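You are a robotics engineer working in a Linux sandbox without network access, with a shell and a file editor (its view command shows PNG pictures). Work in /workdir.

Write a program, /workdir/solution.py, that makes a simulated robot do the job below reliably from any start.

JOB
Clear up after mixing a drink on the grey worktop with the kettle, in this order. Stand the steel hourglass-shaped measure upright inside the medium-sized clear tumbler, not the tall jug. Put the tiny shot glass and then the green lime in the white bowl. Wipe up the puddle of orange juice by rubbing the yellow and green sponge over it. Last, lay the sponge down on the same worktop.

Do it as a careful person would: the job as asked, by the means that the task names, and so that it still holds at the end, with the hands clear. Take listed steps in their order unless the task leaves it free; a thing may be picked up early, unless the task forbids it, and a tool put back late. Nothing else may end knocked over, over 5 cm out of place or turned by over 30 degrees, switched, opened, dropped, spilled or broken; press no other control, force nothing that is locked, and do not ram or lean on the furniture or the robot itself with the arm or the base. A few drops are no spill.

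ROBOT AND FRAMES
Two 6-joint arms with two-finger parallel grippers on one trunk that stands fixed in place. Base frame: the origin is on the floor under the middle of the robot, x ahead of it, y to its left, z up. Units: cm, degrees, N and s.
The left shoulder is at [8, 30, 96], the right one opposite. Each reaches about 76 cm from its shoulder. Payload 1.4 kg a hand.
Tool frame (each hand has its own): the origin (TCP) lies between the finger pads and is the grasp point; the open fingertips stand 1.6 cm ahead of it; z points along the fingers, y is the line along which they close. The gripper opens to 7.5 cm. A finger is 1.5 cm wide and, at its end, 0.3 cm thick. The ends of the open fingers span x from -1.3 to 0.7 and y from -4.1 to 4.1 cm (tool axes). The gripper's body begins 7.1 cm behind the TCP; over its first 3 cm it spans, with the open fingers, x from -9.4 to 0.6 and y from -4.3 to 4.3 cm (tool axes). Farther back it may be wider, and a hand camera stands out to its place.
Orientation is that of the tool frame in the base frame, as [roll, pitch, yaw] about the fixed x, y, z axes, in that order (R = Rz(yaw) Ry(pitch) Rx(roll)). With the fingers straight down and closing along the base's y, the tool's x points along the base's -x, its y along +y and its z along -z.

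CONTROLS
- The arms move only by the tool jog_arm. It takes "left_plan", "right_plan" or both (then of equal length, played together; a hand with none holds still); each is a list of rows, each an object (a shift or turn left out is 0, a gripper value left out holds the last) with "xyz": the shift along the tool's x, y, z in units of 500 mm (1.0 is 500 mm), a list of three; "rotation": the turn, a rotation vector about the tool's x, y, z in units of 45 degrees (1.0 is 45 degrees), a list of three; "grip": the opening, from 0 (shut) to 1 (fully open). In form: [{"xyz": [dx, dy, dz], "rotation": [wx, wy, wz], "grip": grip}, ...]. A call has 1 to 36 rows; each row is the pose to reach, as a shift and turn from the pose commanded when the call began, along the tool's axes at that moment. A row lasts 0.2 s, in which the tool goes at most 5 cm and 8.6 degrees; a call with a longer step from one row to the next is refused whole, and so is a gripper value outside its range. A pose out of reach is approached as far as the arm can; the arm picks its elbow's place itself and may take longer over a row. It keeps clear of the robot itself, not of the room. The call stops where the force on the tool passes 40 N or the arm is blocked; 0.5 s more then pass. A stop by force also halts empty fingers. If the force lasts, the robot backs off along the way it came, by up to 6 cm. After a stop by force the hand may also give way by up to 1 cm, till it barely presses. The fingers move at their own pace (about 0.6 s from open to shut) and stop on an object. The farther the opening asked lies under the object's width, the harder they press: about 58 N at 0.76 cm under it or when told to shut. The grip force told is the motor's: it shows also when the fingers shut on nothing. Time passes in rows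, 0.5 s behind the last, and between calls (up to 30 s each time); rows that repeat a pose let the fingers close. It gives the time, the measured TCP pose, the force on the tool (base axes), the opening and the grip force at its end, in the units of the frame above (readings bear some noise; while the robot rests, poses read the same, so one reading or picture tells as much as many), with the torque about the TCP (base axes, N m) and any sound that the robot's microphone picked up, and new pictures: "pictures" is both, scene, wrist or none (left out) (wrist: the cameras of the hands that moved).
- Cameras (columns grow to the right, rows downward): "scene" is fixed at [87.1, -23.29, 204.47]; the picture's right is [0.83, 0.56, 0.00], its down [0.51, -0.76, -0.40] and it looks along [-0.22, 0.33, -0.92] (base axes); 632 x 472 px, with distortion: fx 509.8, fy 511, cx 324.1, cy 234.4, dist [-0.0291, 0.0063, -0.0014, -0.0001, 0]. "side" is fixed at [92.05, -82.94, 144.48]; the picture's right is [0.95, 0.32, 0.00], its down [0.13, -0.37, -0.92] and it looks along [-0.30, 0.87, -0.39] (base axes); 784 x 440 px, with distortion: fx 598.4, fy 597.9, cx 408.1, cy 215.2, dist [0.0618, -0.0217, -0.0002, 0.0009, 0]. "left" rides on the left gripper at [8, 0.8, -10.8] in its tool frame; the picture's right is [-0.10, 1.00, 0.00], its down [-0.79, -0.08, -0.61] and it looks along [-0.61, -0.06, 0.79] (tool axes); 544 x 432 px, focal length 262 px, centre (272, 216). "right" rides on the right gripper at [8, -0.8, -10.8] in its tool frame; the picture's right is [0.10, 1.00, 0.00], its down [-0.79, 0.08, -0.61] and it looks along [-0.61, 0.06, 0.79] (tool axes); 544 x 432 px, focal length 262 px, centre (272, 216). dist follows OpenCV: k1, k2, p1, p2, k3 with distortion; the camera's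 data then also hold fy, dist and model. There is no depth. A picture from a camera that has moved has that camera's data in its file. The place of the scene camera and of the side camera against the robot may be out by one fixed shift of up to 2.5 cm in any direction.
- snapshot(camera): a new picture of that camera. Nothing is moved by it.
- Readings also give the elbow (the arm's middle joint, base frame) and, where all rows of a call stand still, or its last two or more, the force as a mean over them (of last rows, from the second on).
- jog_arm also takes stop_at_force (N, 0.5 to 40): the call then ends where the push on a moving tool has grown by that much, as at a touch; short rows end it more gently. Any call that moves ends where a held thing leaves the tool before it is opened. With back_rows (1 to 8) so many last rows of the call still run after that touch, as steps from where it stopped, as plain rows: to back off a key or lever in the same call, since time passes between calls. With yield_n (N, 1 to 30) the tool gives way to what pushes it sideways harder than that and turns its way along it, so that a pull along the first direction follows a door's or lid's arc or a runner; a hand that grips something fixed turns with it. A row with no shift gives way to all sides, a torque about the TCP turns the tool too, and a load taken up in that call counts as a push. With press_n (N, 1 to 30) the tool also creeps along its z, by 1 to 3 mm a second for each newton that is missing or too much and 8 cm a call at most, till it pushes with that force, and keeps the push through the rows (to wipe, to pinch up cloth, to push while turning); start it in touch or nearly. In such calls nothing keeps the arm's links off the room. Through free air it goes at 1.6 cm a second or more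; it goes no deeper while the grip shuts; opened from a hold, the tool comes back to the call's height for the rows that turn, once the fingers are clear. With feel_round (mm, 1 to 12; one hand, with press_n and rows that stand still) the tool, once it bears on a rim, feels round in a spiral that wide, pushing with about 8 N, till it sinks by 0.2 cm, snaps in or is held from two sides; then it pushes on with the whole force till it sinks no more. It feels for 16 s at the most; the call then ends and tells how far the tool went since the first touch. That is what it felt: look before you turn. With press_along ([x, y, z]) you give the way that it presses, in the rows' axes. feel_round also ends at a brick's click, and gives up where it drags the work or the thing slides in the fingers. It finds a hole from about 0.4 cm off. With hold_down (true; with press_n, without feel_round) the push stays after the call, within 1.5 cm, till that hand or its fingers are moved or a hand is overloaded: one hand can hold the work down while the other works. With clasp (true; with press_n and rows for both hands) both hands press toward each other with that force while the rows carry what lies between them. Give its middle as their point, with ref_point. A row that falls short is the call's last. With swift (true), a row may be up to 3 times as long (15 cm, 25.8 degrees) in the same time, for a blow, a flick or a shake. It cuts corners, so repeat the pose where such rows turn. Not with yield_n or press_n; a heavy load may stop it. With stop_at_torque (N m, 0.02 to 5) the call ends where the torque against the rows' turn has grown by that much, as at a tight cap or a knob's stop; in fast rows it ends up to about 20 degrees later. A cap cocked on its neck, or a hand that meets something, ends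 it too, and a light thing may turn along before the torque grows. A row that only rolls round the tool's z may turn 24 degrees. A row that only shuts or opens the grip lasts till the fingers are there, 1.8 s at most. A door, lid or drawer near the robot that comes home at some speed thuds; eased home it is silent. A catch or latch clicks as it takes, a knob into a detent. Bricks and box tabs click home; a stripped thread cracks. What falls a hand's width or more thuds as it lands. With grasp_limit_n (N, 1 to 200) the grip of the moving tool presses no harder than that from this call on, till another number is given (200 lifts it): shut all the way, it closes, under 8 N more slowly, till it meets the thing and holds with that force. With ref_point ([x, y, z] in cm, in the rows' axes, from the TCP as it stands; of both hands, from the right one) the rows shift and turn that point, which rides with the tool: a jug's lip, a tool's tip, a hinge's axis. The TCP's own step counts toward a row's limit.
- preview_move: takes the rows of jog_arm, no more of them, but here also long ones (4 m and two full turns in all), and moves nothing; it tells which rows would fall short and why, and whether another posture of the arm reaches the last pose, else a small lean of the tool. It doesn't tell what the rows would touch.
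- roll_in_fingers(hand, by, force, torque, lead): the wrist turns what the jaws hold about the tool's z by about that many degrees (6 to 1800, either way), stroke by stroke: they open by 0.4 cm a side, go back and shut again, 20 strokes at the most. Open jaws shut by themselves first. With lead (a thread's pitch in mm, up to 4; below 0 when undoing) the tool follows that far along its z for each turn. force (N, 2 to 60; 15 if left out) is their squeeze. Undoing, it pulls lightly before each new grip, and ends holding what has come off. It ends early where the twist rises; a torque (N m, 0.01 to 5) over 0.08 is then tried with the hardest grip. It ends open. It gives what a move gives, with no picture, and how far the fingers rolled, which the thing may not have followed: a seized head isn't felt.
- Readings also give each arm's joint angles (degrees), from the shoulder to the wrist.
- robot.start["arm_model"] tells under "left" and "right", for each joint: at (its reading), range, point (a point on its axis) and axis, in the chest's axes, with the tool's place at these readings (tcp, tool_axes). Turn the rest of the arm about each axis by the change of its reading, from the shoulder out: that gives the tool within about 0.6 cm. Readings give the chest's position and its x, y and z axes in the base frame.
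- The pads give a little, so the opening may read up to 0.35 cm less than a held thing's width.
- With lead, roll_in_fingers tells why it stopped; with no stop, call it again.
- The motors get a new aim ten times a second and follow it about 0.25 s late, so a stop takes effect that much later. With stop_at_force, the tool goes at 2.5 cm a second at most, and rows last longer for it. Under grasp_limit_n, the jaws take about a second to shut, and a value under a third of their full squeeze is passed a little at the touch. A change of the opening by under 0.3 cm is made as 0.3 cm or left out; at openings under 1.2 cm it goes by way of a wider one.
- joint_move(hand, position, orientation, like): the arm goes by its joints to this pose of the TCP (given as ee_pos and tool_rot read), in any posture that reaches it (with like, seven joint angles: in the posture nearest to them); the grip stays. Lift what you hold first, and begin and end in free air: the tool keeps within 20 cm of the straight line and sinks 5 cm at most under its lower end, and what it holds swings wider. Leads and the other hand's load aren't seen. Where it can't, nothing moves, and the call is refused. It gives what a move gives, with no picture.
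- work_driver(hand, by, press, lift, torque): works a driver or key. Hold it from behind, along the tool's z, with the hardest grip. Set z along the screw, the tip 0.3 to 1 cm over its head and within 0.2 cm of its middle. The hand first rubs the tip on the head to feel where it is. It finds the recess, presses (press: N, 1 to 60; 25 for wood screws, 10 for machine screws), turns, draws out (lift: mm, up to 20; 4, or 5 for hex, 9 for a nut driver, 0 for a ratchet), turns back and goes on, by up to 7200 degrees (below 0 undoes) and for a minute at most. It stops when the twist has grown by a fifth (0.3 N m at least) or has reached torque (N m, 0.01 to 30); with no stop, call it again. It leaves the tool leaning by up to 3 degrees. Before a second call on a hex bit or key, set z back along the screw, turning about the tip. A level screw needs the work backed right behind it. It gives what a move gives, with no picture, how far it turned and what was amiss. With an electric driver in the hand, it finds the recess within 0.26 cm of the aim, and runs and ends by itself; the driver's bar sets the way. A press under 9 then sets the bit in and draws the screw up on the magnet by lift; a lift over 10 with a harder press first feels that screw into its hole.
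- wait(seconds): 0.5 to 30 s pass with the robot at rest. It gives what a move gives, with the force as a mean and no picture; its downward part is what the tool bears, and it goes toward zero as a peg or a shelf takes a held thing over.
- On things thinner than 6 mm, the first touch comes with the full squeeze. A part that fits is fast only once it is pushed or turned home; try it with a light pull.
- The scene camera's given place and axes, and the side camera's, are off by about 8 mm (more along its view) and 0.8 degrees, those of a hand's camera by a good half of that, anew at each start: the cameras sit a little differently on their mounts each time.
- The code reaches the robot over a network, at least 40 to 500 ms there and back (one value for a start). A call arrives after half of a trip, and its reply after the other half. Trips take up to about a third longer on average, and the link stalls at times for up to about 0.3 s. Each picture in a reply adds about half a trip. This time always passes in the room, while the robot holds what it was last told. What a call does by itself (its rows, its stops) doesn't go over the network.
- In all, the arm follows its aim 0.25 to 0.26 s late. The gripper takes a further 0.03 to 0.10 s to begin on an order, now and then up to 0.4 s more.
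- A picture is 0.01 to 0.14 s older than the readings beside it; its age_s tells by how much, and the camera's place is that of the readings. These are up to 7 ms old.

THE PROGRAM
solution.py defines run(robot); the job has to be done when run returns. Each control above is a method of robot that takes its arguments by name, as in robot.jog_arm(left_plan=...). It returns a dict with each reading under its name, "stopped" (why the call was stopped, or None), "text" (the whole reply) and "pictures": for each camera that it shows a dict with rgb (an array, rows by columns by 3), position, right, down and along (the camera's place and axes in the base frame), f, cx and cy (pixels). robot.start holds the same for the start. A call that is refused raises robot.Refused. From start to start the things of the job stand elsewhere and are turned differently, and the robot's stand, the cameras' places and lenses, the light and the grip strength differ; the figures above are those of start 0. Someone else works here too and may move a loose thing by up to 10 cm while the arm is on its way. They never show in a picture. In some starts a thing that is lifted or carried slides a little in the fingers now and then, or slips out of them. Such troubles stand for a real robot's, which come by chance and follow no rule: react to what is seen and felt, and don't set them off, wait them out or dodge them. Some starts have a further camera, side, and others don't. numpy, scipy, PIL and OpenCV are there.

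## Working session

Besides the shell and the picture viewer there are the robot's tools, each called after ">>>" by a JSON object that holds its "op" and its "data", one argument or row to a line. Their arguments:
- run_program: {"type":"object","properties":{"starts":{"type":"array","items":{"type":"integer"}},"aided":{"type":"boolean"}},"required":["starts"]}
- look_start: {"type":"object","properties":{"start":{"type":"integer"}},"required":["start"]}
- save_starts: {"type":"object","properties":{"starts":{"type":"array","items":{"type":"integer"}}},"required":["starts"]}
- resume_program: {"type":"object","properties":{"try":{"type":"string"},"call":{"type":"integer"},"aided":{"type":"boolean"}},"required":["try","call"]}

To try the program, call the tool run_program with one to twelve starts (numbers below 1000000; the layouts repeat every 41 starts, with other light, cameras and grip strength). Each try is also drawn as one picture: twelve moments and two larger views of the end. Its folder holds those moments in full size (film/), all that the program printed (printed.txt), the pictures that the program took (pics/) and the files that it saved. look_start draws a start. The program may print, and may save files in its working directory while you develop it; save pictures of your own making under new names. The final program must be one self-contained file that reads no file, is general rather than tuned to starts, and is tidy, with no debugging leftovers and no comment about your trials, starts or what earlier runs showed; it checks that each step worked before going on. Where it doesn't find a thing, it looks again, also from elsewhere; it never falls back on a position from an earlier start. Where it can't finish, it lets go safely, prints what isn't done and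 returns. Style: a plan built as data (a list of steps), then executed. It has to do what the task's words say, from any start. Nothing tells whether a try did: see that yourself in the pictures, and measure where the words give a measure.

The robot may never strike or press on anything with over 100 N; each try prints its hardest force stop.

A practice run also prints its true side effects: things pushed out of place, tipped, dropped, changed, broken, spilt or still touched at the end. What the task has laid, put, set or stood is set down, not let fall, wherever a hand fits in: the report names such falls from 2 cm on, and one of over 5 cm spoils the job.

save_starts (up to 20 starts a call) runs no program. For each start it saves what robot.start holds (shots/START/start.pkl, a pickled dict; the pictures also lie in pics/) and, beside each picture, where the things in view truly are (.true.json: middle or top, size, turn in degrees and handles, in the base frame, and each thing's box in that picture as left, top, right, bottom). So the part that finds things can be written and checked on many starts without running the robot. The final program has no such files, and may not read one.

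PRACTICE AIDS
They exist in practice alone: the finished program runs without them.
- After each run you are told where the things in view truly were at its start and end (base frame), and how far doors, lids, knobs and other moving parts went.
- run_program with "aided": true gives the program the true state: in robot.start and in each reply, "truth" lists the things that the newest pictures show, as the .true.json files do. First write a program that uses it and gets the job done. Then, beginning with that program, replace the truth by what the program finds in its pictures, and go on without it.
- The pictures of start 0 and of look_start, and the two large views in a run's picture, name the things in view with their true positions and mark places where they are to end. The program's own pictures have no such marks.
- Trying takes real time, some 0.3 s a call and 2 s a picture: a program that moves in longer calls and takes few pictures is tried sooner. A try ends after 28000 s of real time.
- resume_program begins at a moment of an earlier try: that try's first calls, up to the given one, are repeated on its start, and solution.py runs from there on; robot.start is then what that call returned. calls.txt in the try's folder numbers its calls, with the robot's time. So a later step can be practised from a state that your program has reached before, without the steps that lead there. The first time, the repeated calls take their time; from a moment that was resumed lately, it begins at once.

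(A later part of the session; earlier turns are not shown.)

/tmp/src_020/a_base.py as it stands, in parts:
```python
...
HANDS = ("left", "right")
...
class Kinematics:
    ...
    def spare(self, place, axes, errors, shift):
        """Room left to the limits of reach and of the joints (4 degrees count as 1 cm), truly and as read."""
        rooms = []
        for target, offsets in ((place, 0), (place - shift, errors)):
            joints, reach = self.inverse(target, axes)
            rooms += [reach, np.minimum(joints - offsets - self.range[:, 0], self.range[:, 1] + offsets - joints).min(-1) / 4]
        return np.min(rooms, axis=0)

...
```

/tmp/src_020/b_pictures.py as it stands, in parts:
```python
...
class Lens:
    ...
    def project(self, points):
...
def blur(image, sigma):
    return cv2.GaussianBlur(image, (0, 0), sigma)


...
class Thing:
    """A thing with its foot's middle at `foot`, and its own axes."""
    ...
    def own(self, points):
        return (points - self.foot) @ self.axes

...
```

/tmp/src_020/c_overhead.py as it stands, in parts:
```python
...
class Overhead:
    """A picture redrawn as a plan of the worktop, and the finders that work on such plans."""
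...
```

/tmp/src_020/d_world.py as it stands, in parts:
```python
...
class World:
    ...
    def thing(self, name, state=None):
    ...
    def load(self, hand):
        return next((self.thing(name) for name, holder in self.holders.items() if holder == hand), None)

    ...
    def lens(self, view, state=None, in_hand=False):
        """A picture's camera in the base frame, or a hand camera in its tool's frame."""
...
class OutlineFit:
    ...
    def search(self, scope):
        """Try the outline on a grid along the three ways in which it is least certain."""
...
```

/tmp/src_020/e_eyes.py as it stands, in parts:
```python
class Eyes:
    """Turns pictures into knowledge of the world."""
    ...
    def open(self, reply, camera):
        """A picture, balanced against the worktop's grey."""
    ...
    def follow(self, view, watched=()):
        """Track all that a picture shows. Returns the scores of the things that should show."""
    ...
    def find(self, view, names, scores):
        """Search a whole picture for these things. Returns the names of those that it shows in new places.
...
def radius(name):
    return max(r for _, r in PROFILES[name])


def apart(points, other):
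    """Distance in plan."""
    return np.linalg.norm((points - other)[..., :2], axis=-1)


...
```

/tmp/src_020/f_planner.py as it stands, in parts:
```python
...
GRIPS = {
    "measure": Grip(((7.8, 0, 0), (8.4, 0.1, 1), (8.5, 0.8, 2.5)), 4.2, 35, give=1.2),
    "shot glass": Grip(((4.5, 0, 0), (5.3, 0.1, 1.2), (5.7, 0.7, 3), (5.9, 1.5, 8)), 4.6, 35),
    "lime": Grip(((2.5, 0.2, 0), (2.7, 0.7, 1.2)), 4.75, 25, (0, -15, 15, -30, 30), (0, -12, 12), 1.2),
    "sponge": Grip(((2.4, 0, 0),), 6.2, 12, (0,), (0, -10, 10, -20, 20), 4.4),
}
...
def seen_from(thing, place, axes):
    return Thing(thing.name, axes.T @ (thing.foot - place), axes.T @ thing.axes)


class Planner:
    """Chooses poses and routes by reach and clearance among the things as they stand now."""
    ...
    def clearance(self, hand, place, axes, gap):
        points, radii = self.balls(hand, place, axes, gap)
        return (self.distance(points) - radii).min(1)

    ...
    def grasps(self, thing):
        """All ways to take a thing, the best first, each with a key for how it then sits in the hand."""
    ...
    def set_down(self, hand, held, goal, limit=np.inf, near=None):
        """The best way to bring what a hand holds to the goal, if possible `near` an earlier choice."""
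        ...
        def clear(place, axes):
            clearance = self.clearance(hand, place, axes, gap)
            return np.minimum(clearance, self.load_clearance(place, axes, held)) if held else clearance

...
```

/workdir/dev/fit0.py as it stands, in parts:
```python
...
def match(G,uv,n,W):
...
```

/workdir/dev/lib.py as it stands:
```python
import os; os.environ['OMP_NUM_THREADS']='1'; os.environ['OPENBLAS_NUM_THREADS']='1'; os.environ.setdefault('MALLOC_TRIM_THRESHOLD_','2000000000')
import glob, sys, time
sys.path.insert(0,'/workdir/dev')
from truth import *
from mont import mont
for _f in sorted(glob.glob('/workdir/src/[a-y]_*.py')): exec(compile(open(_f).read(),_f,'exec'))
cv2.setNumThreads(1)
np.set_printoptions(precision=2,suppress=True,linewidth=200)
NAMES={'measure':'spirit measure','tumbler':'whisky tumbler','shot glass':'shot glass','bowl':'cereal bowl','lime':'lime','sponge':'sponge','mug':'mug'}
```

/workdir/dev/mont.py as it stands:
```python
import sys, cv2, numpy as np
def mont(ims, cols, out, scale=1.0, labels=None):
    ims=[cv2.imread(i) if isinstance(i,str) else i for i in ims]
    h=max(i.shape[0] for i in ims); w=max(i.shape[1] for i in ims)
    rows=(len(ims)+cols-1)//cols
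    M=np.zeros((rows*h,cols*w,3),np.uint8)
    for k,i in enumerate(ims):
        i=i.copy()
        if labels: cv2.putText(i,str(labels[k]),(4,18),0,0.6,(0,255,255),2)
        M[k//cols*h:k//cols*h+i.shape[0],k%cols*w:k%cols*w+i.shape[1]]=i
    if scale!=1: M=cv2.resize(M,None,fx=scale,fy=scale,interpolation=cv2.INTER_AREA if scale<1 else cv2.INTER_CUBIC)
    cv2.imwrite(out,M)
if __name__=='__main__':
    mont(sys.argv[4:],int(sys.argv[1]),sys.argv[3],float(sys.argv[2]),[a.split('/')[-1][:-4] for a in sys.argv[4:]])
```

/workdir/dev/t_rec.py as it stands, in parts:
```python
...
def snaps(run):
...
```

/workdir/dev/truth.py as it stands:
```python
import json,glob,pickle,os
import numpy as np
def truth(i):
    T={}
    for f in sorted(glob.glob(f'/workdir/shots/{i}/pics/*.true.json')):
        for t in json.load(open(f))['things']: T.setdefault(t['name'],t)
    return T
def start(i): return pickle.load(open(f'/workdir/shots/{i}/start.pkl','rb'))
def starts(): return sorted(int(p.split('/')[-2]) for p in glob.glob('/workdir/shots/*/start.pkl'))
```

View /workdir/v/m.png

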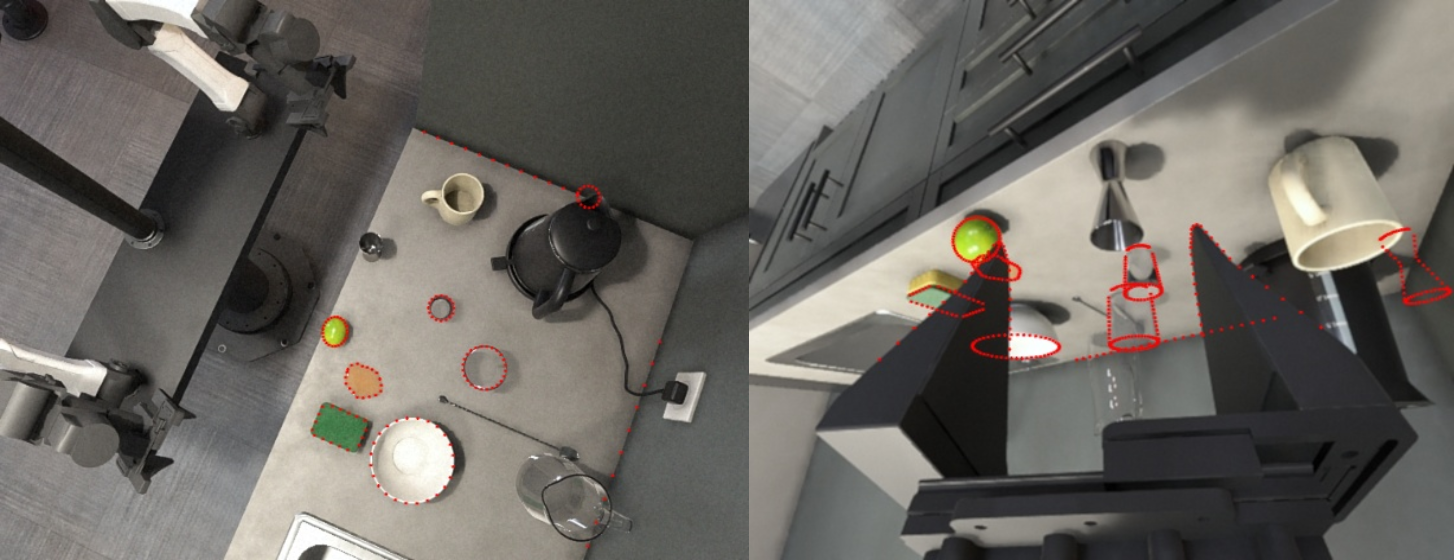

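```bash
cd /workdir; python3 - <<'E'
import glob,re
rows=[]
for f in sorted(glob.glob('runs/01[4589]_*/log.txt')+glob.glob('runs/020_*/log.txt')):
    sc={'mea':[],'tum':[],'sho':[],'bow':[],'lim':[],'spo':[]}
    for l in open(f):
        if l.startswith('== survey'): break
        m=re.match(r'\s+#\d+ (left|right) (.*?) J',l)
        if m and 'FIND' not in l:
            for k in sc:
                x=re.search(k+r'(-?\d+)',m.group(2))
                if x: sc[k].append(int(x.group(1)))
    bad={k:v for k,v in sc.items() if not v or max(v)<52}
    if bad: print(f.split('/')[1], bad)
E
cat dev/t_rec.py; ls dev
```

```text
014_start5 {'mea': [48, 37, 14]}
015_start17 {'sho': [35, 41, 49, 51]}
018_start17 {'sho': [30, 39, 50, 49]}
018_start27 {'mea': [47, 23, 10, 27]}
018_start50 {'sho': [33, 32, 41, 51]}
019_start31 {'mea': [41, 36, -4, 21]}
019_start37 {'mea': [48, 23, 6, 33]}
019_start38 {'mea': [49, 27, 6, 29]}
019_start39 {'sho': [44, 40, 48, 42]}
019_start87 {'sho': [39, 47, 49, 50]}
020_start128 {'mea': [34, 24, -34, 51], 'sho': [34, 46, 48, 51]}
020_start132 {'sho': [42, 37, 39, 32]}
020_start42 {'mea': [49, -5, 37]}
020_start49 {'mea': [-4]}
020_start53 {'spo': []}
020_start89 {'sho': [10, 24, 45, 33]}
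from lib import *
import pickle
def load(run):
    st,rec=pickle.load(open(f'/workdir/runs/{run}/rec.pkl','rb'))
    for _,_,r in rec:
        for p in (r.get('pictures') or {}).values(): p['rgb']=cv2.imdecode(p['rgb'],1)
    return st,rec
def snaps(run):
    st,rec=pickle.load(open(f'/workdir/runs/{run}/rec.pkl','rb')); R={(r['time'],c):r for _,_,r in rec for c in (r.get('pictures') or {})}
    for s in pickle.load(open(f'/workdir/runs/{run}/snap.pkl','rb')):
        def world(s=s):
            W=World(st); W.state,W.spread,W.slots,W.holders=s['state'].copy(),s['spread'].copy(),dict(s['slots']),dict(s['holders'])
            W.things={n:Thing(**d) for n,d in s['things'].items()}; return W
        def view(W,s=s):
            r=dict(R[s['time'],s['camera']]); r['pictures']={c:dict(p,rgb=cv2.imdecode(p['rgb'],1)) for c,p in r['pictures'].items()}
            v=View(r,s['camera']); cells=W.thing('worktop').world(grid(np.arange(1,50,1.5),np.arange(-70,-5,1.5),[0]))
            v.balance(W.lens(v).project(cells[W.cover(v).sees(cells)])); return v
        s['world'],s['view']=world,view
        yield s
an1.py
an2.pkl
an2.py
an3.py
an4.py
an5.py
an6.py
an7.py
an8.py
audit.py
cam.py
crop.py
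ends.py
exp1.py
exp2.py
fit0.py
kin.py
lib.py
mont.py
mot0.py
replay.py
t2.py
t_cal.py
t_cal2.py
t_cal3.py
t_cal4.py
t_cal5.py
t_cov.py
t_dist.py
t_err.py
t_first.py
t_fric.py
t_held.py
t_held2.py
t_lag.py
t_land.py
t_lime.py
t_meas.py
t_meas2.py
t_meas3.py
t_outer.py
t_outer2.py
t_pair.py
t_park.py
t_plan.py
t_pres.py
t_rec.py
t_scene.py
t_shots.py
t_top.py
t_wrist.py
truth.py
x_cal.py
z_debug.py
```

```bash
cd /workdir/dev; cat lib.py; cat > t_margin.py <<'E'
from t_rec import *
import glob,sys
runs=sorted(r.split('/')[-2] for r in glob.glob('/workdir/runs/*/snap.pkl') if r.split('/')[-2][:3]>='014')
if len(sys.argv)>1: runs=[r for r in runs if any(a in r for a in sys.argv[1:])]
_best=Overhead.best_ring; LOG={}
def best(self,name,free,base=0.0,*a,**k):
    f,s=_best(self,name,free,base,*a,**k)
    f2,s2=_best(self,name,free&(apart(self.cells,f)>radius(name)*1.0+0.5),base,*a,**k)
    if base==0: LOG[name]=(f,s,f2,s2)
    return f,s
Overhead.best_ring=best
for run in runs:
    s=next(snaps(run)); W=s['world'](); v=s['view'](W); E=Eyes(W); E.follow(v); LOG.clear()
    E.find(v,list(Eyes.ORDER),{})
    print(f'{run:14}',' | '.join(f'{n[:3]} {x[1]:.2f}/{x[3]:.2f}'+(f'!{x[0][:2].round(0)}{x[2][:2].round(0)}' if x[1]-x[3]<0.2 or x[1]<Eyes.FOUND[n]+.08 else '') for n,x in LOG.items()),flush=True)
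E
export MALLOC_TRIM_THRESHOLD_=2000000000 MALLOC_MMAP_THRESHOLD_=2000000000; time python3 t_margin.py
```

```text
import os; os.environ['OMP_NUM_THREADS']='1'; os.environ['OPENBLAS_NUM_THREADS']='1'; os.environ.setdefault('MALLOC_TRIM_THRESHOLD_','2000000000')
import glob, sys, time
sys.path.insert(0,'/workdir/dev')
from truth import *
from mont import mont
for _f in sorted(glob.glob('/workdir/src/[a-y]_*.py')): exec(compile(open(_f).read(),_f,'exec'))
cv2.setNumThreads(1)
np.set_printoptions(precision=2,suppress=True,linewidth=200)
NAMES={'measure':'spirit measure','tumbler':'whisky tumbler','shot glass':'shot glass','bowl':'cereal bowl','lime':'lime','sponge':'sponge','mug':'mug'}
014_start0     bow 0.74/0.37 | ket 0.48/0.28![85. 37.][84. 47.] | mug 0.83/0.32 | tum 0.67/0.04 | sho 0.96/0.25 | mea 0.98/0.65
014_start1     bow 0.64/0.36 | ket 0.62/0.16 | mug 0.82/0.29 | tum 0.72/0.04 | sho 0.90/0.33 | mea 0.89/0.57
014_start10    bow 0.90/0.31 | ket 0.44/0.22 | mug 0.80/0.32 | tum 0.66/0.05 | sho 0.96/0.40 | mea 0.90/0.73![38. 19.][76. 44.]
014_start16    bow 0.97/0.33 | ket 0.49/0.32![79. 40.][89. 51.] | mug 0.74/0.31 | tum 0.71/0.05 | sho 0.95/0.21 | mea 0.81/0.65![53. 33.][95. 53.]
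014_start3     bow 0.88/0.35 | ket 0.57/0.06 | mug 0.72/0.31 | tum 0.67/0.05 | sho 0.93/0.27 | mea 0.93/0.63
014_start34    bow 0.74/0.38 | ket 0.47/0.20 | mug 0.80/0.30 | tum 0.58/0.05 | sho 0.99/0.33 | mea 0.94/0.75![50. 15.][74. 37.]
014_start4     bow 0.90/0.34 | ket 0.54/0.11 | mug 0.79/0.35 | tum 0.61/0.03 | sho 0.88/0.36 | mea 0.87/0.58
014_start5     bow 0.91/0.36 | ket 0.64/0.09 | mug 0.77/0.28 | tum 0.69/0.06 | sho 0.93/0.24 | mea 0.90/0.56
014_start6     bow 0.86/0.37 | ket 0.60/0.11 | mug 0.80/0.30 | tum 0.63/0.04 | sho 0.89/0.32 | mea 0.83/0.61
014_start7     bow 0.95/0.35 | ket 0.49/0.21 | mug 0.86/0.20 | tum 0.70/0.05 | sho 0.93/0.34 | mea 0.99/0.72
014_start8     bow 0.89/0.37 | ket 0.71/0.11 | mug 0.83/0.26 | tum 0.67/0.13 | sho 0.97/0.31 | mea 0.76/0.55
014_start9     bow 0.80/0.37 | ket 0.63/0.11 | mug 0.86/0.30 | tum 0.71/0.05 | sho 0.98/0.24 | mea 0.85/0.58
015_start11    bow 0.92/0.32 | ket 0.48/0.33![70. 42.][74. 52.] | mug 0.82/0.27 | tum 0.61/0.05 | sho 0.93/0.29 | mea 0.97/0.57
015_start13    bow 0.85/0.37 | ket 0.47/0.28![70. 26.][74. 39.] | mug 0.87/0.34 | tum 0.59/0.16 | sho 0.93/0.24 | mea 0.98/0.58
015_start14    bow 0.87/0.37 | ket 0.53/0.20 | mug 0.76/0.27 | tum 0.62/0.05 | sho 0.98/0.31 | mea 0.93/0.77![42. 28.][71. 52.]
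015_start17    bow 0.92/0.39 | ket 0.56/0.12 | mug 0.86/0.25 | tum 0.65/0.04 | sho 0.95/0.21 | mea 0.89/0.62
015_start22    bow 0.98/0.39 | ket 0.41/0.29![70. 42.][77. 52.] | mug 0.79/0.31 | tum 0.63/0.00 | sho 0.88/0.20 | mea 0.93/0.57
015_start23    bow 0.93/0.33 | ket 0.53/0.10 | mug 0.76/0.26 | tum 0.67/0.04 | sho 0.98/0.23 | mea 0.94/0.57
015_start30    bow 0.47/0.33![ 63. -16.][76. -7.] | ket 0.50/0.29 | mug 0.68/0.29 | tum 0.67/0.04 | sho 0.95/0.39 | mea 0.99/0.72
015_start46    bow 0.89/0.38 | ket 0.59/0.08 | mug 0.72/0.28 | tum 0.65/0.04 | sho 0.96/0.24 | mea 0.95/0.57
015_start47    bow 0.83/0.42 | ket 0.50/0.07 | mug 0.76/0.30 | tum 0.66/0.07 | sho 0.85/0.34 | mea 0.84/0.60
015_start48    bow 0.88/0.34 | ket 0.52/0.28 | mug 0.81/0.28 | tum 0.65/0.03 | sho 0.91/0.32 | mea 0.95/0.66
015_start50    bow 0.96/0.34 | ket 0.50/0.18 | mug 0.81/0.30 | tum 0.67/0.05 | sho 0.94/0.40 | mea 0.99/0.67
015_start57    bow 0.99/0.33 | ket 0.53/0.33 | mug 0.74/0.30 | tum 0.64/0.11 | sho 0.95/0.29 | mea 0.95/0.64
018_start14    bow 0.88/0.37 | ket 0.53/0.20 | mug 0.77/0.26 | tum 0.61/0.07 | sho 0.98/0.29 | mea 0.93/0.76![42. 28.][71. 52.]
018_start15    bow 0.95/0.36 | ket 0.45/0.17 | mug 0.76/0.29 | tum 0.61/0.05 | sho 0.94/0.26 | mea 0.99/0.73
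018_start17    bow 0.92/0.36 | ket 0.56/0.12 | mug 0.85/0.24 | tum 0.65/0.05 | sho 0.95/0.19 | mea 0.89/0.64
018_start18    bow 0.69/0.37 | ket 0.46/0.09 | mug 0.75/0.33 | tum 0.64/0.02 | sho 0.82/0.35 | mea 0.90/0.74![54. 21.][66. -8.]
018_start19    bow 0.56/0.48![ 56. -16.][42. 17.] | ket 0.43/0.19 | mug 0.91/0.34 | tum 0.67/0.14 | sho 0.91/0.28 | mea 0.91/0.65
018_start20    bow 0.96/0.45 | ket 0.50/0.23 | mug 0.73/0.28 | tum 0.64/0.04 | sho 0.89/0.35 | mea 0.97/0.63
018_start23    bow 0.93/0.34 | ket 0.52/0.09 | mug 0.77/0.25 | tum 0.69/0.02 | sho 0.98/0.24 | mea 0.94/0.57
018_start24    bow 0.97/0.34 | ket 0.54/0.18 | mug 0.83/0.27 | tum 0.62/0.07 | sho 0.97/0.53 | mea 0.97/0.74
018_start26    bow 0.79/0.35 | ket 0.57/0.16 | mug 0.79/0.25 | tum 0.65/0.05 | sho 0.98/0.26 | mea 0.91/0.55
018_start27    bow 0.97/0.34 | ket 0.48/0.13 | mug 0.72/0.28 | tum 0.65/0.04 | sho 0.88/0.25 | mea 0.97/0.67
018_start30    bow 0.46/0.33![ 62. -16.][45. -7.] | ket 0.50/0.30 | mug 0.68/0.28 | tum 0.64/0.06 | sho 0.94/0.38 | mea 0.99/0.68
018_start50    bow 0.97/0.35 | ket 0.50/0.18 | mug 0.81/0.30 | tum 0.66/0.03 | sho 0.94/0.44 | mea 0.99/0.67
019_start28    bow 0.94/0.41 | ket 0.52/0.10 | mug 0.77/0.29 | tum 0.62/0.04 | sho 0.92/0.22 | mea 0.99/0.68
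019_start29    bow 0.65/0.37 | ket 0.47/0.31![70. 41.][70. 51.] | mug 0.82/0.29 | tum 0.58/0.02 | sho 0.91/0.34 | mea 0.90/0.66
019_start31    bow 0.91/0.43 | ket 0.57/0.07 | mug 0.76/0.31 | tum 0.64/0.06 | sho 0.91/0.29 | mea 0.98/0.61
019_start33    bow 0.97/0.33 | ket 0.53/0.16 | mug 0.75/0.25 | tum 0.53/0.05 | sho 0.95/0.33 | mea 0.86/0.72![38. 24.][76. 53.]
019_start36    bow 0.60/0.37 | ket 0.52/0.20 | mug 0.82/0.29 | tum 0.53/0.01 | sho 0.91/0.32 | mea 0.90/0.69
019_start37    bow 0.90/0.37 | ket 0.63/0.07 | mug 0.78/0.28 | tum 0.72/0.03 | sho 0.97/0.30 | mea 0.91/0.56
019_start38    bow 0.93/0.33 | ket 0.48/0.31![71. 36.][80. 46.] | mug 0.79/0.30 | tum 0.59/0.06 | sho 0.93/0.25 | mea 0.97/0.63
019_start39    bow 0.73/0.37 | ket 0.50/0.16 | mug 0.90/0.24 | tum 0.68/0.03 | sho 0.88/0.34 | mea 0.86/0.73![40. 21.][70. 52.]
019_start73    bow 0.86/0.32 | ket 0.51/0.16 | mug 0.91/0.29 | tum 0.64/0.02 | sho 0.97/0.28 | mea 0.87/0.58
019_start76    bow 0.80/0.32 | ket 0.46/0.26![70. 31.][73. 42.] | mug 0.87/0.30 | tum 0.55/0.08 | sho 0.97/0.24 | mea 0.98/0.65
019_start87    bow 0.88/0.41 | ket 0.69/0.11 | mug 0.81/0.25 | tum 0.66/0.05 | sho 0.95/0.32 | mea 0.88/0.56
019_start91    bow 0.88/0.31 | ket 0.52/0.07 | mug 0.74/0.34 | tum 0.63/0.02 | sho 0.95/0.27 | mea 0.91/0.67
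020_start128   bow 0.81/0.40 | ket 0.71/0.14 | mug 0.85/0.30 | tum 0.71/0.04 | sho 0.96/0.24 | mea 0.88/0.54
020_start132   bow 0.83/0.32 | ket 0.51/0.15 | mug 0.86/0.30 | tum 0.68/0.05 | sho 0.96/0.36 | mea 0.87/0.71![58. 25.][83. 31.]
020_start42    bow 0.93/0.33 | ket 0.51/0.05 | mug 0.75/0.29 | tum 0.64/0.12 | sho 0.90/0.22 | mea 0.99/0.64
020_start43    bow 0.98/0.31 | ket 0.41/0.25![70. 32.][76. 41.] | mug 0.84/0.31 | tum 0.70/0.08 | sho 0.95/0.28 | mea 0.97/0.64
020_start44    bow 0.78/0.36 | ket 0.49/0.20 | mug 0.81/0.27 | tum 0.67/0.07 | sho 0.94/0.36 | mea 0.96/0.65
020_start45    bow 0.92/0.34 | ket 0.54/0.03 | mug 0.80/0.35 | tum 0.66/0.12 | sho 0.83/0.23 | mea 0.89/0.61
020_start49    bow 0.79/0.41 | ket 0.43/0.19 | mug 0.79/0.29 | tum 0.43/0.01 | sho 0.96/0.33 | mea 0.76/0.70![76. 38.][84. 39.]
020_start51    bow 0.78/0.30 | ket 0.54/0.16 | mug 0.79/0.26 | tum 0.60/0.02 | sho 0.99/0.38 | mea 0.87/0.75![38. 17.][68. 42.]
020_start53    bow 0.79/0.39 | ket 0.74/0.21 | mug 0.90/0.28 | tum 0.69/0.11 | sho 0.85/0.30 | mea 0.83/0.52
020_start88    bow 0.94/0.42 | ket 0.54/0.08 | mug 0.77/0.28 | tum 0.66/0.05 | sho 0.92/0.31 | mea 0.86/0.62
020_start89    bow 0.70/0.41 | ket 0.41/0.29![69. 42.][67. 53.] | mug 0.83/0.24 | tum 0.66/0.13 | sho 0.93/0.22 | mea 0.99/0.59
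020_start98    bow 0.80/0.37 | ket 0.49/0.30![81. 41.][78. 50.] | mug 0.84/0.30 | tum 0.68/0.07 | sho 0.93/0.32 | mea 0.97/0.64
real	1m47.974s
user	1m28.492s
sys	0m19.062s
```

```bash
cd /workdir; awk '/== take shot glass/,/#19/' runs/020_start128/log.txt | cut -c1-250 | head -24; python3 - <<'E'
import cv2, numpy as np, pickle
start, rec = pickle.load(open('runs/020_start128/rec.pkl','rb'))
print(rec[51][2]['text'][:1500])
b=cv2.imread('runs/020_start128/ov/018_right.jpg'); c=cv2.imread('runs/020_start128/ov/019_scene.jpg'); d=cv2.imread('runs/020_start128/ov/027_right.jpg')
cv2.imwrite('v/m.png', np.hstack([cv2.resize(x,(int(x.shape[1]*500/x.shape[0]),500)) for x in (b,c,d)]))
E
```

```text
== take shot glass 
 43 t101 r to [62.8 6.2 102.3] L65 err [0.7 -1.3 -1.6] mm [-0.2 -0.2 0.0] F [-3.1 -3.5 0.3] gap 6.79 
  #16 scene lim75 spo74 bow56 wor80 mea85 tum81 sho33 
  #17 right lim64 bow82 mea20 tum31 sho54  J[1.1 -0.3 4.5 -0.3 -0.2 -0.1]
 46 t105 r to [64.3 7.1 99.9] L65 err [1.0 -0.8 2.2] mm [0.1 0.0 0.2] F [-7.9 -5.9 -3.0] gap 6.79 
  #18 right lim62 wor32 mea21 tum29 sho62  J[1.1 -0.4 4.4 -0.3 -0.2 -0.1]
 48 t108 r to [65.2 7.5 97.0] L64 err [-0.8 -1.5 -4.2] mm [-0.4 0.7 -0.1] F [-5.8 -3.2 0.3] gap 6.79 
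 49 t108 r to [65.2 7.5 97.0] L65 err [0.9 -0.7 -4.2] mm [-0.3 0.1 0.0] F [7.4 6.2 1.7] gap 6.79 
 50 t110 r to [65.2 7.5 97.0] L65 err [0.8 -0.5 -4.5] mm [-0.3 0.1 0.0] F [-3.5 -2.2 -1.6] gap 6.79 
 51 grip 35 {'grip': 0.0} gaps 4.99 4.64 0.1 32.1 
 52 t114 r to [62.8 6.3 101.7] L64 err [0.8 -0.7 -1.5] mm [-0.2 0.3 -0.2] F [-11.9 -10.0 -5.3] gap 0.7 stopped in row 7 (right hand): the held thing left the tool; the commanded pose is now the measured one
!! TROUBLE the right arm was stopped: stopped in row 7 (right hand): the held thing left the tool; the commanded pose is now the measured one
== recover 
 53 t116 r to [60.5 5.1 106.8] L65 err [1.0 1.5 0.2] mm [0.5 -0.2 0.0] F [5.3 3.1 0.7] gap 0.0 
 54 t118 r to [60.6 5.2 107.3] L65 err [-0.8 1.3 3.4] mm [0.4 -0.5 0.1] F [-3.6 -3.7 -2.5] gap 0.0 
== survey
 55 t123 r to [27.6 -30.1 111.0] L47 err [-4.5 -0.3 1.1] mm [0.5 -0.5 -0.5] F [0.6 1.2 2.3] gap 0.0 
  #19 scene pud71 wor80 lim75 spo74 bow55 mea85 tum81 
time: 114.0
left_ee_pos: [27.36, 29.77, 111.8]
left_tool_rot: [-179.4, 48.7, -179.6]
left_force: [-0.1, 0.0, -0.5]
left_moment: [0.0, 0.01, 0.04]
left_finger_gap: 4.99
left_grasp_force: 0.0
left_joint angles: [0.7, -38.7, 0.0, 107.7, 62.3, 90.3, 0.8]
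left_elbow: [-8.49, 30.2, 116.6]
right_ee_pos: [63.02, 6.62, 102.38]
right_tool_rot: [-169.5, 65.6, -143.1]
right_force: [-11.9, -10.0, -5.3]
right_moment: [0.06, -0.1, 0.13]
right_finger_gap: 0.7
right_grasp_force: 0.1
right_joint angles: [34.9, 52.4, 0.0, 42.0, 19.9, 98.6, -0.9]
right_elbow: [24.79, -16.92, 112.12]
right joints allow a turn about the tool's z of: [120.0, -110.0]
chest position: [0.0, -0.0, 95.99]
chest axes: [[1.0, 0.0, 0.0], [0.0, 1.0, 0.0], [0.0, 0.0, 1.0]]
stopped in row 7 (right hand): the held thing left the tool; the commanded pose is now the measured one
```

View /workdir/v/m.png

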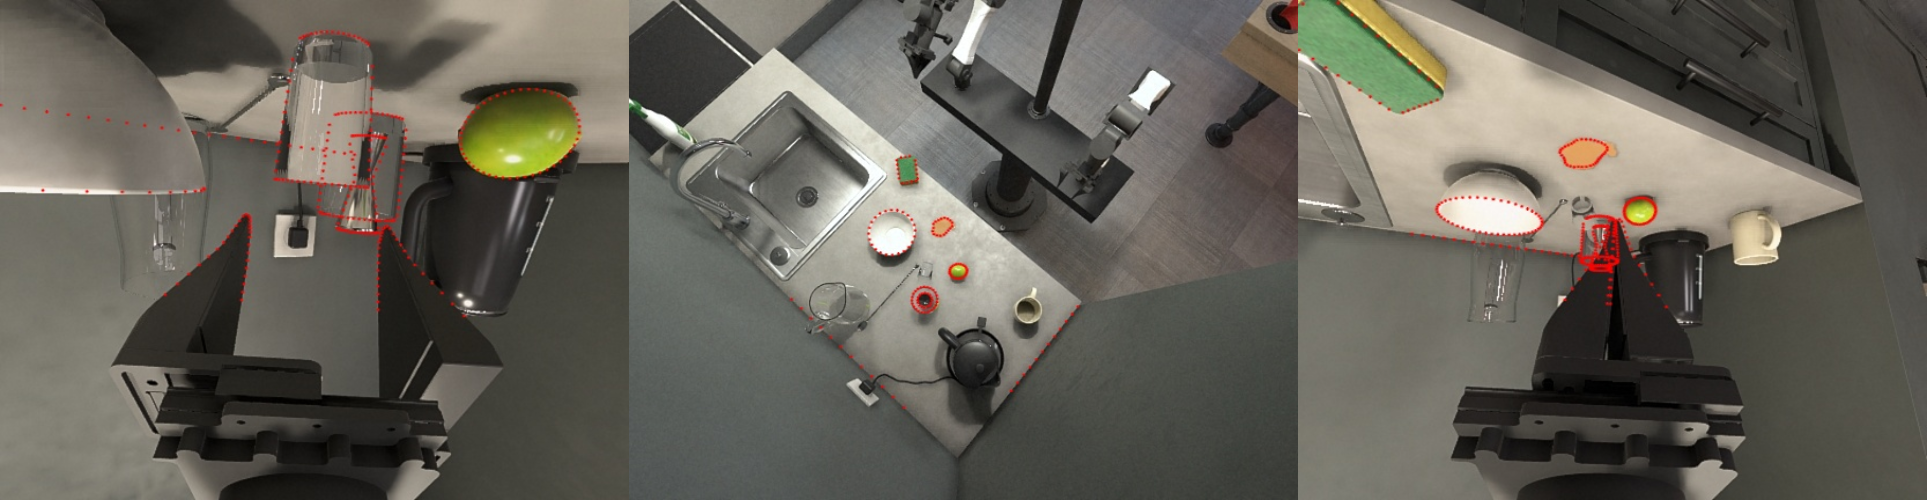

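```bash
cd /workdir/dev; cat > t_seats.py <<'E'
from t_rec import *
import glob,sys,collections
runs=sorted(r.split('/')[-2] for r in glob.glob('/workdir/runs/*/snap.pkl') if r.split('/')[-2][:3]>='014')
if len(sys.argv)>1: runs=[r for r in runs if any(a in r for a in sys.argv[1:])]
cnt=collections.Counter()
for run in runs:
    seq=[]; 
    for s in pickle.load(open(f'/workdir/runs/{run}/snap.pkl','rb')):
        h=[n for n in s['holders'] if n!='sponge']
        if h:
            n=h[0]; t=Thing(**s['things'][n]); ch=s['state'][s['slots'][n]]
            if not seq or seq[-1][0]!=n or not np.allclose(seq[-1][1].foot,t.foot): seq.append([n,t,[],[]])
            seq[-1][2].append(ch); 
            if n in s.get('scores',{}): seq[-1][3].append(round(s['scores'][n],2))
    for n,t,ch,sc in seq:
        o=t.own(np.zeros(3)); z=t.axes.T@[0,0,1.]; hz=np.hypot(*z[:2]); ahead=-(o[:2]@z[:2])/max(hz**2,1e-6); height=o[2]+ahead*z[2]
        if n=='shot glass': cnt[(round(height*2)/2, round(ahead*2)/2)]+=1
        c=np.array(ch); m=abs(c[:,:3]).max()
        if m>0.45 or abs(c[:,4]).max()>5 or min(sc or [1])<0.3: print(f'{run:14} {n:10} seat {height:.1f} {ahead:.1f} lean {np.degrees(np.arccos(-z[2])):.0f}', c[-1], sc)
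print(sorted(cnt.items()))
E
python3 t_seats.py
```

```text
014_start1     lime       seat 2.7 0.1 lean 40 [-0.2  -0.01 -0.05  0.    0.76  0.  ] [0.61, 0.54, 0.6, 0.31, 0.57, 0.54, 0.28]
014_start10    shot glass seat 5.5 -0.1 lean 60 [ 0.36  0.01 -0.19  0.   -0.27  0.  ] [0.79, 0.67, 0.67, 0.2]
014_start10    lime       seat 3.2 -0.0 lean 23 [-0.56  0.03  1.34  0.   16.22  0.  ] [0.48, 0.57, 0.58, 0.51]
014_start16    shot glass seat 5.6 -0.0 lean 65 [ 0.06  0.01 -0.24  0.   -1.33  0.  ] [0.72, 0.59, 0.59, 0.14]
014_start16    lime       seat 3.3 -0.0 lean 56 [-0.56 -0.   -0.25  0.   -1.87  0.  ] [0.57, 0.33, 0.32, 0.19]
014_start3     shot glass seat 4.5 -0.1 lean 55 [ 0.01 -0.01 -0.45  0.    0.2   0.  ] [0.67, 0.52, 0.43, 0.13]
014_start3     lime       seat 3.3 0.0 lean 40 [-0.09  0.    0.74  0.    2.37  0.  ] [0.59, 0.48, 0.52, 0.36]
014_start34    shot glass seat 4.7 -0.0 lean 55 [-0.1  -0.01 -0.24  0.   -1.12  0.  ] [0.83, 0.73, 0.7, 0.29]
014_start34    lime       seat 3.0 0.2 lean 40 [-0.24 -0.01 -0.21  0.   -2.82  0.  ] [0.58, 0.55, 0.54, 0.22]
014_start4     measure    seat 7.5 0.2 lean 35 [-1.02  0.02  1.42  0.    9.63  0.  ] [0.69, 0.66, 0.66, 0.63]
014_start4     shot glass seat 4.5 -0.0 lean 55 [-0.21  0.   -0.3   0.   -1.79  0.  ] [0.66, 0.52, 0.62, 0.21]
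014_start4     lime       seat 3.5 -0.1 lean 40 [ 0.78  0.01 -0.57  0.   -3.39  0.  ] [0.61, 0.53, 0.53, 0.3]
014_start6     measure    seat 7.9 -0.1 lean 45 [-0.06 -0.14 -0.21  0.    1.17  0.  ] [0.66, 0.62, 0.61, 0.64, 0.64, 0.67, 0.71, 0.65, 0.75]
014_start7     shot glass seat 5.7 -0.3 lean 35 [ 0.07 -0.01 -0.47  0.   -5.75  0.  ] [0.45, 0.77, 0.73]
014_start7     shot glass seat 4.4 -0.0 lean 55 [  1.09   0.02   1.06   0.   -20.17   0.  ] [0.03, 0.52, 0.77, 0.65]
014_start7     shot glass seat 4.4 0.0 lean 55 [ 0.07 -0.04 -0.26  0.   14.88  0.  ] [0.8, 0.66, 0.62, 0.57]
014_start7     shot glass seat 4.4 0.1 lean 55 [ 0.04  0.02 -0.29  0.    7.76  0.  ] [0.77, 0.61, 0.58, 0.12]
014_start8     shot glass seat 4.4 0.1 lean 55 [ 0.22 -0.   -0.33  0.   -1.2   0.  ] [0.7, 0.73, 0.82, 0.28]
014_start9     measure    seat 8.4 0.1 lean 75 [ 0.39 -0.03 -1.9   0.   -0.8   0.  ] [0.51, 0.73, 0.84, 0.81]
014_start9     measure    seat 8.4 -0.0 lean 80 [ 0.36  0.01 -0.51  0.   -3.05  0.  ] [0.67, 0.82, 0.79, 0.81]
014_start9     shot glass seat 5.6 -0.1 lean 65 [-0.37 -0.02 -0.5   0.   -9.51  0.  ] [0.85, 0.56, 0.62, 0.05]
014_start9     lime       seat 3.5 -0.2 lean 42 [ 0.03  0.   -0.05  0.    0.01  0.  ] [0.46, 0.3, 0.27, -0.0]
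015_start23    measure    seat 8.0 0.0 lean 53 [-0.11  0.03 -0.1   0.   -0.86  0.  ] [0.63, 0.59, 0.62, 0.64, 0.12, 0.25, 0.12, 0.08, 0.26, 0.21]
015_start48    shot glass seat 5.6 0.8 lean 45 [-0.2   0.01 -0.09  0.   -1.9   0.  ] [0.36, 0.59, 0.68]
015_start50    measure    seat 8.4 0.1 lean 73 [ 0.3  -0.02  0.14  0.    1.12  0.  ] [0.62, 0.69, 0.67, 0.34, 0.41, 0.43, 0.43, 0.42, 0.48]
018_start18    shot glass seat 5.1 0.2 lean 58 [-0.29  0.01 -0.55  0.    2.94  0.  ] [0.49, 0.51, 0.68]
018_start18    lime       seat 2.8 0.8 lean 46 [-0.39 -0.01  0.54  0.   -3.32  0.  ] [0.39, 0.5, 0.52]
018_start19    shot glass seat 4.6 -0.1 lean 50 [-0.3  -0.   -0.57  0.   -1.2   0.  ] [0.59, 0.71, 0.66]
018_start20    lime       seat 2.5 0.2 lean 40 [-0.97  0.01  1.    0.   17.55  0.  ] [0.63, 0.51, 0.52]
018_start24    shot glass seat 4.3 0.2 lean 52 [ 0.33 -0.01 -0.58  0.   -2.02  0.  ] [0.57, 0.63, 0.55]
018_start27    shot glass seat 4.8 -0.1 lean 45 [-0.38  0.   -0.79  0.   -2.27  0.  ] [0.52, 0.64, 0.59]
018_start30    lime       seat 2.3 0.3 lean 28 [-0.17  0.    0.84  0.    2.35  0.  ] [0.49, 0.4, 0.3]
018_start50    measure    seat 8.7 0.0 lean 73 [ 0.2  -0.02 -0.51  0.    0.68  0.  ] [0.63, 0.7, 0.62, 0.63]
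019_start29    shot glass seat 4.6 0.2 lean 50 [-0.59  0.01 -0.23  0.   -1.81  0.  ] [0.55, 0.57, 0.54]
019_start33    lime       seat 2.7 0.2 lean 50 [-0.46 -0.01  0.08  0.   -0.85  0.  ] [0.47, 0.49, 0.53]
019_start37    shot glass seat 3.9 0.2 lean 52 [-0.24 -0.02  2.48  0.   -0.82  0.  ] [0.35, 0.55, 0.56]
019_start38    measure    seat 7.8 -0.0 lean 40 [-0.05 -0.   -0.29  0.   -0.21  0.  ] [0.59, 0.26, 0.39]
019_start39    lime       seat 2.8 -0.1 lean 40 [-0.15 -0.   -0.42  0.   -2.49  0.  ] [0.51, 0.54, 0.55]
019_start91    shot glass seat 5.8 0.8 lean 65 [-0.08  0.   -0.5   0.   -1.58  0.  ] [0.52, 0.58, 0.49]
020_start43    shot glass seat 5.0 0.3 lean 60 [0.11 0.   0.02 0.   6.08 0.  ] [0.6, 0.47, 0.46]
020_start43    lime       seat 2.7 0.7 lean 41 [0.15 0.01 0.7  0.   0.18 0.  ] [0.54, 0.56, 0.57]
020_start44    shot glass seat 4.4 -0.0 lean 57 [ 0.35  0.01  0.53  0.   -2.79  0.  ] [0.63, 0.53, 0.43]
020_start45    shot glass seat 4.6 -0.0 lean 53 [-0.06  0.01  0.17  0.    1.16  0.  ] [0.61, 0.56, 0.27]
020_start51    shot glass seat 5.0 0.1 lean 60 [-0.16 -0.04 -0.14  0.    7.87  0.  ] [0.53, 0.49, 0.22]
020_start88    shot glass seat 4.4 -0.1 lean 45 [-0.12 -0.    0.39  0.    1.09  0.  ] [0.5, 0.71, 0.64]
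020_start98    lime       seat 3.0 0.5 lean 51 [ 0.23  0.    0.53  0.   -1.98  0.  ] [0.6, 0.57, 0.59]
[((3.5, 0.0), 1), ((4.0, 0.0), 3), ((4.5, 0.0), 28), ((5.0, 0.0), 6), ((5.0, 0.5), 1), ((5.0, 1.0), 1), ((5.5, -0.5), 1), ((5.5, 0.0), 4), ((5.5, 0.5), 2), ((5.5, 1.0), 4), ((6.0, 1.0), 2)]
```

```bash
cd /workdir/dev; cat t_plan.py | head -70; cat > t_alt.py <<'E'
from t_rec import *
import types
run,n,name=sys.argv[1],int(sys.argv[2]),sys.argv[3]
s=[s for s in snaps(run) if s['n']==n][0]; W=s['world']()
job=types.SimpleNamespace(world=W,lime_costs=None)
goal={'shot glass':at_side_of_bowl,'measure':in_tumbler,'lime':low_in_bowl}[name](job)
P=Planner(W,name); seen=set()
for m,key in P.grasps(W.thing(name)):
    k=(key[0],key[-1])
    if k in seen: continue
    seen.add(k); m.held=seen_from(W.thing(name),m.place,m.axes)
    print(key, round(m.cost,1), round(P.set_down(m.hand,m.held,goal).cost,1), 'spare',P.spare(m.hand,m.place,m.axes).round(1),'clear',P.clearance(m.hand,m.place[None],m.axes[None],GRIPS[name].opening).round(1))
print({h:W.kinematics[h].foot for h in HANDS})
E
python3 t_alt.py 020_start128 16 "shot glass"
```

```text
from t_rec import *
def world_from_truth(i,seed=None):
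    f=f'/tmp/w{i}.pkl'
    r=start(i); W=World(r)
    if os.path.exists(f): D=pickle.load(open(f,'rb'))
    else:
        T=truth(i); E=Eyes(W); v=E.open(r,'scene'); E.find(v,Eyes.ORDER,{})
        off=np.r_[np.array(T['cereal bowl']['centre'][:2])-W.thing('bowl').foot[:2],0]; D={}
        for n in list(W.things):
            t=W.thing(n); t.foot=t.foot+off
            if n in NAMES and NAMES[n] in T and n!='mug': t.foot=np.r_[T[NAMES[n]]['centre'][:2],TOP]
            if n=='mug': t.axes=turn(UP*-160)
            D[n]=dict(t.__dict__)
        pickle.dump(D,open(f,'wb')); W=World(r)
    for n,d in D.items(): W.put(Thing(**d),0.1)
    if seed is not None:
        g=np.random.default_rng(seed+i*100)
        for h in HANDS: W.state[W.slots[h,'joints']]=g.normal(size=9)*np.array(W.SPREADS['joints'])*0.7
    J=Job.__new__(Job); J.world=W; J.sponge_home=W.thing('sponge').foot; J.spill=W.thing("puddle").foot; J.lime_costs=None
    return J
def lean(a): return np.degrees(np.arccos(-a[2,2]))
def sim(J,name,goal,out):
    W=J.world; t0=time.time()
    def do(move,g):
        P=Planner(W); park=W.pose_at(move.hand,Job.PARKED); h=move.hand
        try:
            P.route(h,park,P.stand_off(h,move.place,move.axes),GRIPS[name].opening)
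            P=Planner(W,name); c0=P.clearance(h,move.place[None],move.axes[None],GRIPS[name].opening)[0]; s0=P.spare(h,move.place,move.axes)
            d=P.set_down(h,move.held,g); P=Planner(W,name); way=d.way_down(g.entry)
            c1=P.clearance(h,*way,GRIPS[name].width+.8).min(); s1=P.spare(h,*way).min()
            P.route(h,P.stand_off(h,move.place,move.axes),next(zip(*way)),GRIPS[name].width,move.held)
            pv=UP*LIME[2]*(name=='lime')
            W.put(Thing(name,d.place+d.axes@move.held.world(pv)-pv,turn(UP*bearing(d.axes@move.held.axes[:,0]))),0.1)
            Planner(W).route(h,P.stand_off(h,d.place,d.axes),park,GRIPS[name].width+.8)
        except Trouble as e: out.append(f'NOROUTE({e})'); return
        out.append(f'{name[:3]} {h[0]}{lean(move.axes):.0f}/{lean(d.axes):.0f} {move.cost:.0f}'+(f' c{c0:.1f}/{c1:.1f}' if min(c0,c1)<0.6 else '')+(f' s{s0:.1f}/{s1:.1f}' if min(s0,s1)<0.8 else '')+(f' z{W.thing(name).foot[2]-TOP+LIME[2]:.1f}' if name=='lime' and g.support=='bowl' else ''))
    move=Planner(W,name).grasp(W.thing(name),goal(J))
    if move.cost>12:
        s=J.stopover(name,goal,move.cost)
        if s:
            out.append(f'R({move.cost:.0f})'); do(*s); move=Planner(W,name).grasp(W.thing(name),goal(J))
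    if not move.hand: out.append(name[:3]+' FAIL')
    else: do(move,goal(J))
    out.append(f'[{time.time()-t0:.0f}s]|')
if __name__=='__main__':
  seed=int(os.environ['SEED']) if 'SEED' in os.environ else None
  for i in [int(a) for a in sys.argv[1:]] or starts():
    J=world_from_truth(i,seed); out=[]
    for name,goal in (("measure", in_tumbler), ("shot glass", at_side_of_bowl),("lime", low_in_bowl), ("sponge", on_puddle)): sim(J,name,goal,out)
    print(i,' '.join(out),flush=True)
('left', np.float64(55.0), np.float64(0.0), np.float64(0.0)) 0.5 inf spare 3.5 clear [1.7]
('left', np.float64(55.0), np.float64(0.0), np.float64(1.0)) 1.7 inf spare 3.2 clear [2.3]
('left', np.float64(55.0), np.float64(0.0), np.float64(2.0)) 3.5 inf spare 3.4 clear [2.6]
('right', np.float64(65.0), np.float64(0.0), np.float64(2.0)) 6.6 1.9 spare 0.9 clear [0.6]
('left', np.float64(55.0), np.float64(0.0), np.float64(3.0)) 8.5 inf spare 3.7 clear [2.8]
('right', np.float64(65.0), np.float64(0.0), np.float64(3.0)) 10.1 1.7 spare 1.4 clear [1.1]
{'left': array([ 6.  , 30.  , 95.99]), 'right': array([  6.  , -30.  ,  95.99])}
```

```bash
cd /workdir/dev; cat /tmp/sub.py; cat t_top.py; python3 - <<'E'
from t_rec import *
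S={s['n']:s for s in snaps('020_start128')}
V=[]
for n in (15,19,29):
    W=S[n]['world'](); V.append(S[n]['view'](W))
d=blur(V[1].maps['light']-V[0].maps['light'],0.7); d2=blur(V[2].maps['light']-V[1].maps['light'],0.7)
p=W.lens(V[0]).project(np.array([68,9,93.])); u,v=int(p[0]),int(p[1])
c=lambda im: cv2.resize(im[v-60:v+60,u-60:u+60],(480,480),interpolation=cv2.INTER_CUBIC)
g=lambda d: cv2.cvtColor(np.clip(128+d*400,0,255).astype(np.uint8),cv2.COLOR_GRAY2BGR)
cv2.imwrite('../v/m.png',np.hstack([c(V[1].reply['pictures']['scene']['rgb'][...,::-1]),c(g(d)),cv2.resize(g(d),(643,480)),]))
print(d2.std(), np.median(abs(d2)))
E
```

```text
def sub(f,a,b):
    f='/workdir/src/'+f; s=open(f).read(); assert s.count(a)==1,(f,a,s.count(a)); open(f,'w').write(s.replace(a,b))
from t_rec import *
ims=[]
for run,n in [a.split(':') for a in sys.argv[1:]]:
    s=next(s for s in snaps(run) if s['n']==int(n)); W=s['world'](); v=s['view'](W); name='shot glass'
    W.forget(name); home=W.thing('bowl'); cover=W.cover(v); fits=[]; t0=time.time()
    for yaw in round_angles(16):
        trial,axes=copy.deepcopy(W),attitude(yaw,95.5)
        trial.put(Thing(name,home.foot+UP*2.6-axes[:,2]*3,axes),0.5); trial.loosen(name,[0,0,0,0,0,8])
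        fits.append((trial.track(v,name,cover) or 0,trial.thing(name)))
    print(run,n,[int(f[0]*100) for f in fits],round(time.time()-t0,1))
    T=max(fits,key=lambda f:f[0])[1]; print((T.world(UP*3)-home.foot).round(1)); lens=W.lens(v); c=lens.project(home.foot+UP*3).astype(int); R=45 if v.camera=='scene' else 120
    im=np.ascontiguousarray(v.reply['pictures'][v.camera]['rgb'][...,::-1]); k=405/(2*R); im=cv2.warpAffine(im,np.array([[k,0,-(c[0]-R)*k],[0,k,-(c[1]-R)*k]]),(405,405),flags=cv2.INTER_CUBIC)
    for e in T.outline(lens.place):
        for p in (lens.project(e[1])-c+R)*k: cv2.circle(im,tuple(int(x) for x in p),1,(0,0,255),-1)
    ims.append(im)
cv2.imwrite('../v/m.png',np.hstack(ims))
0.039667916 0.010904788
```

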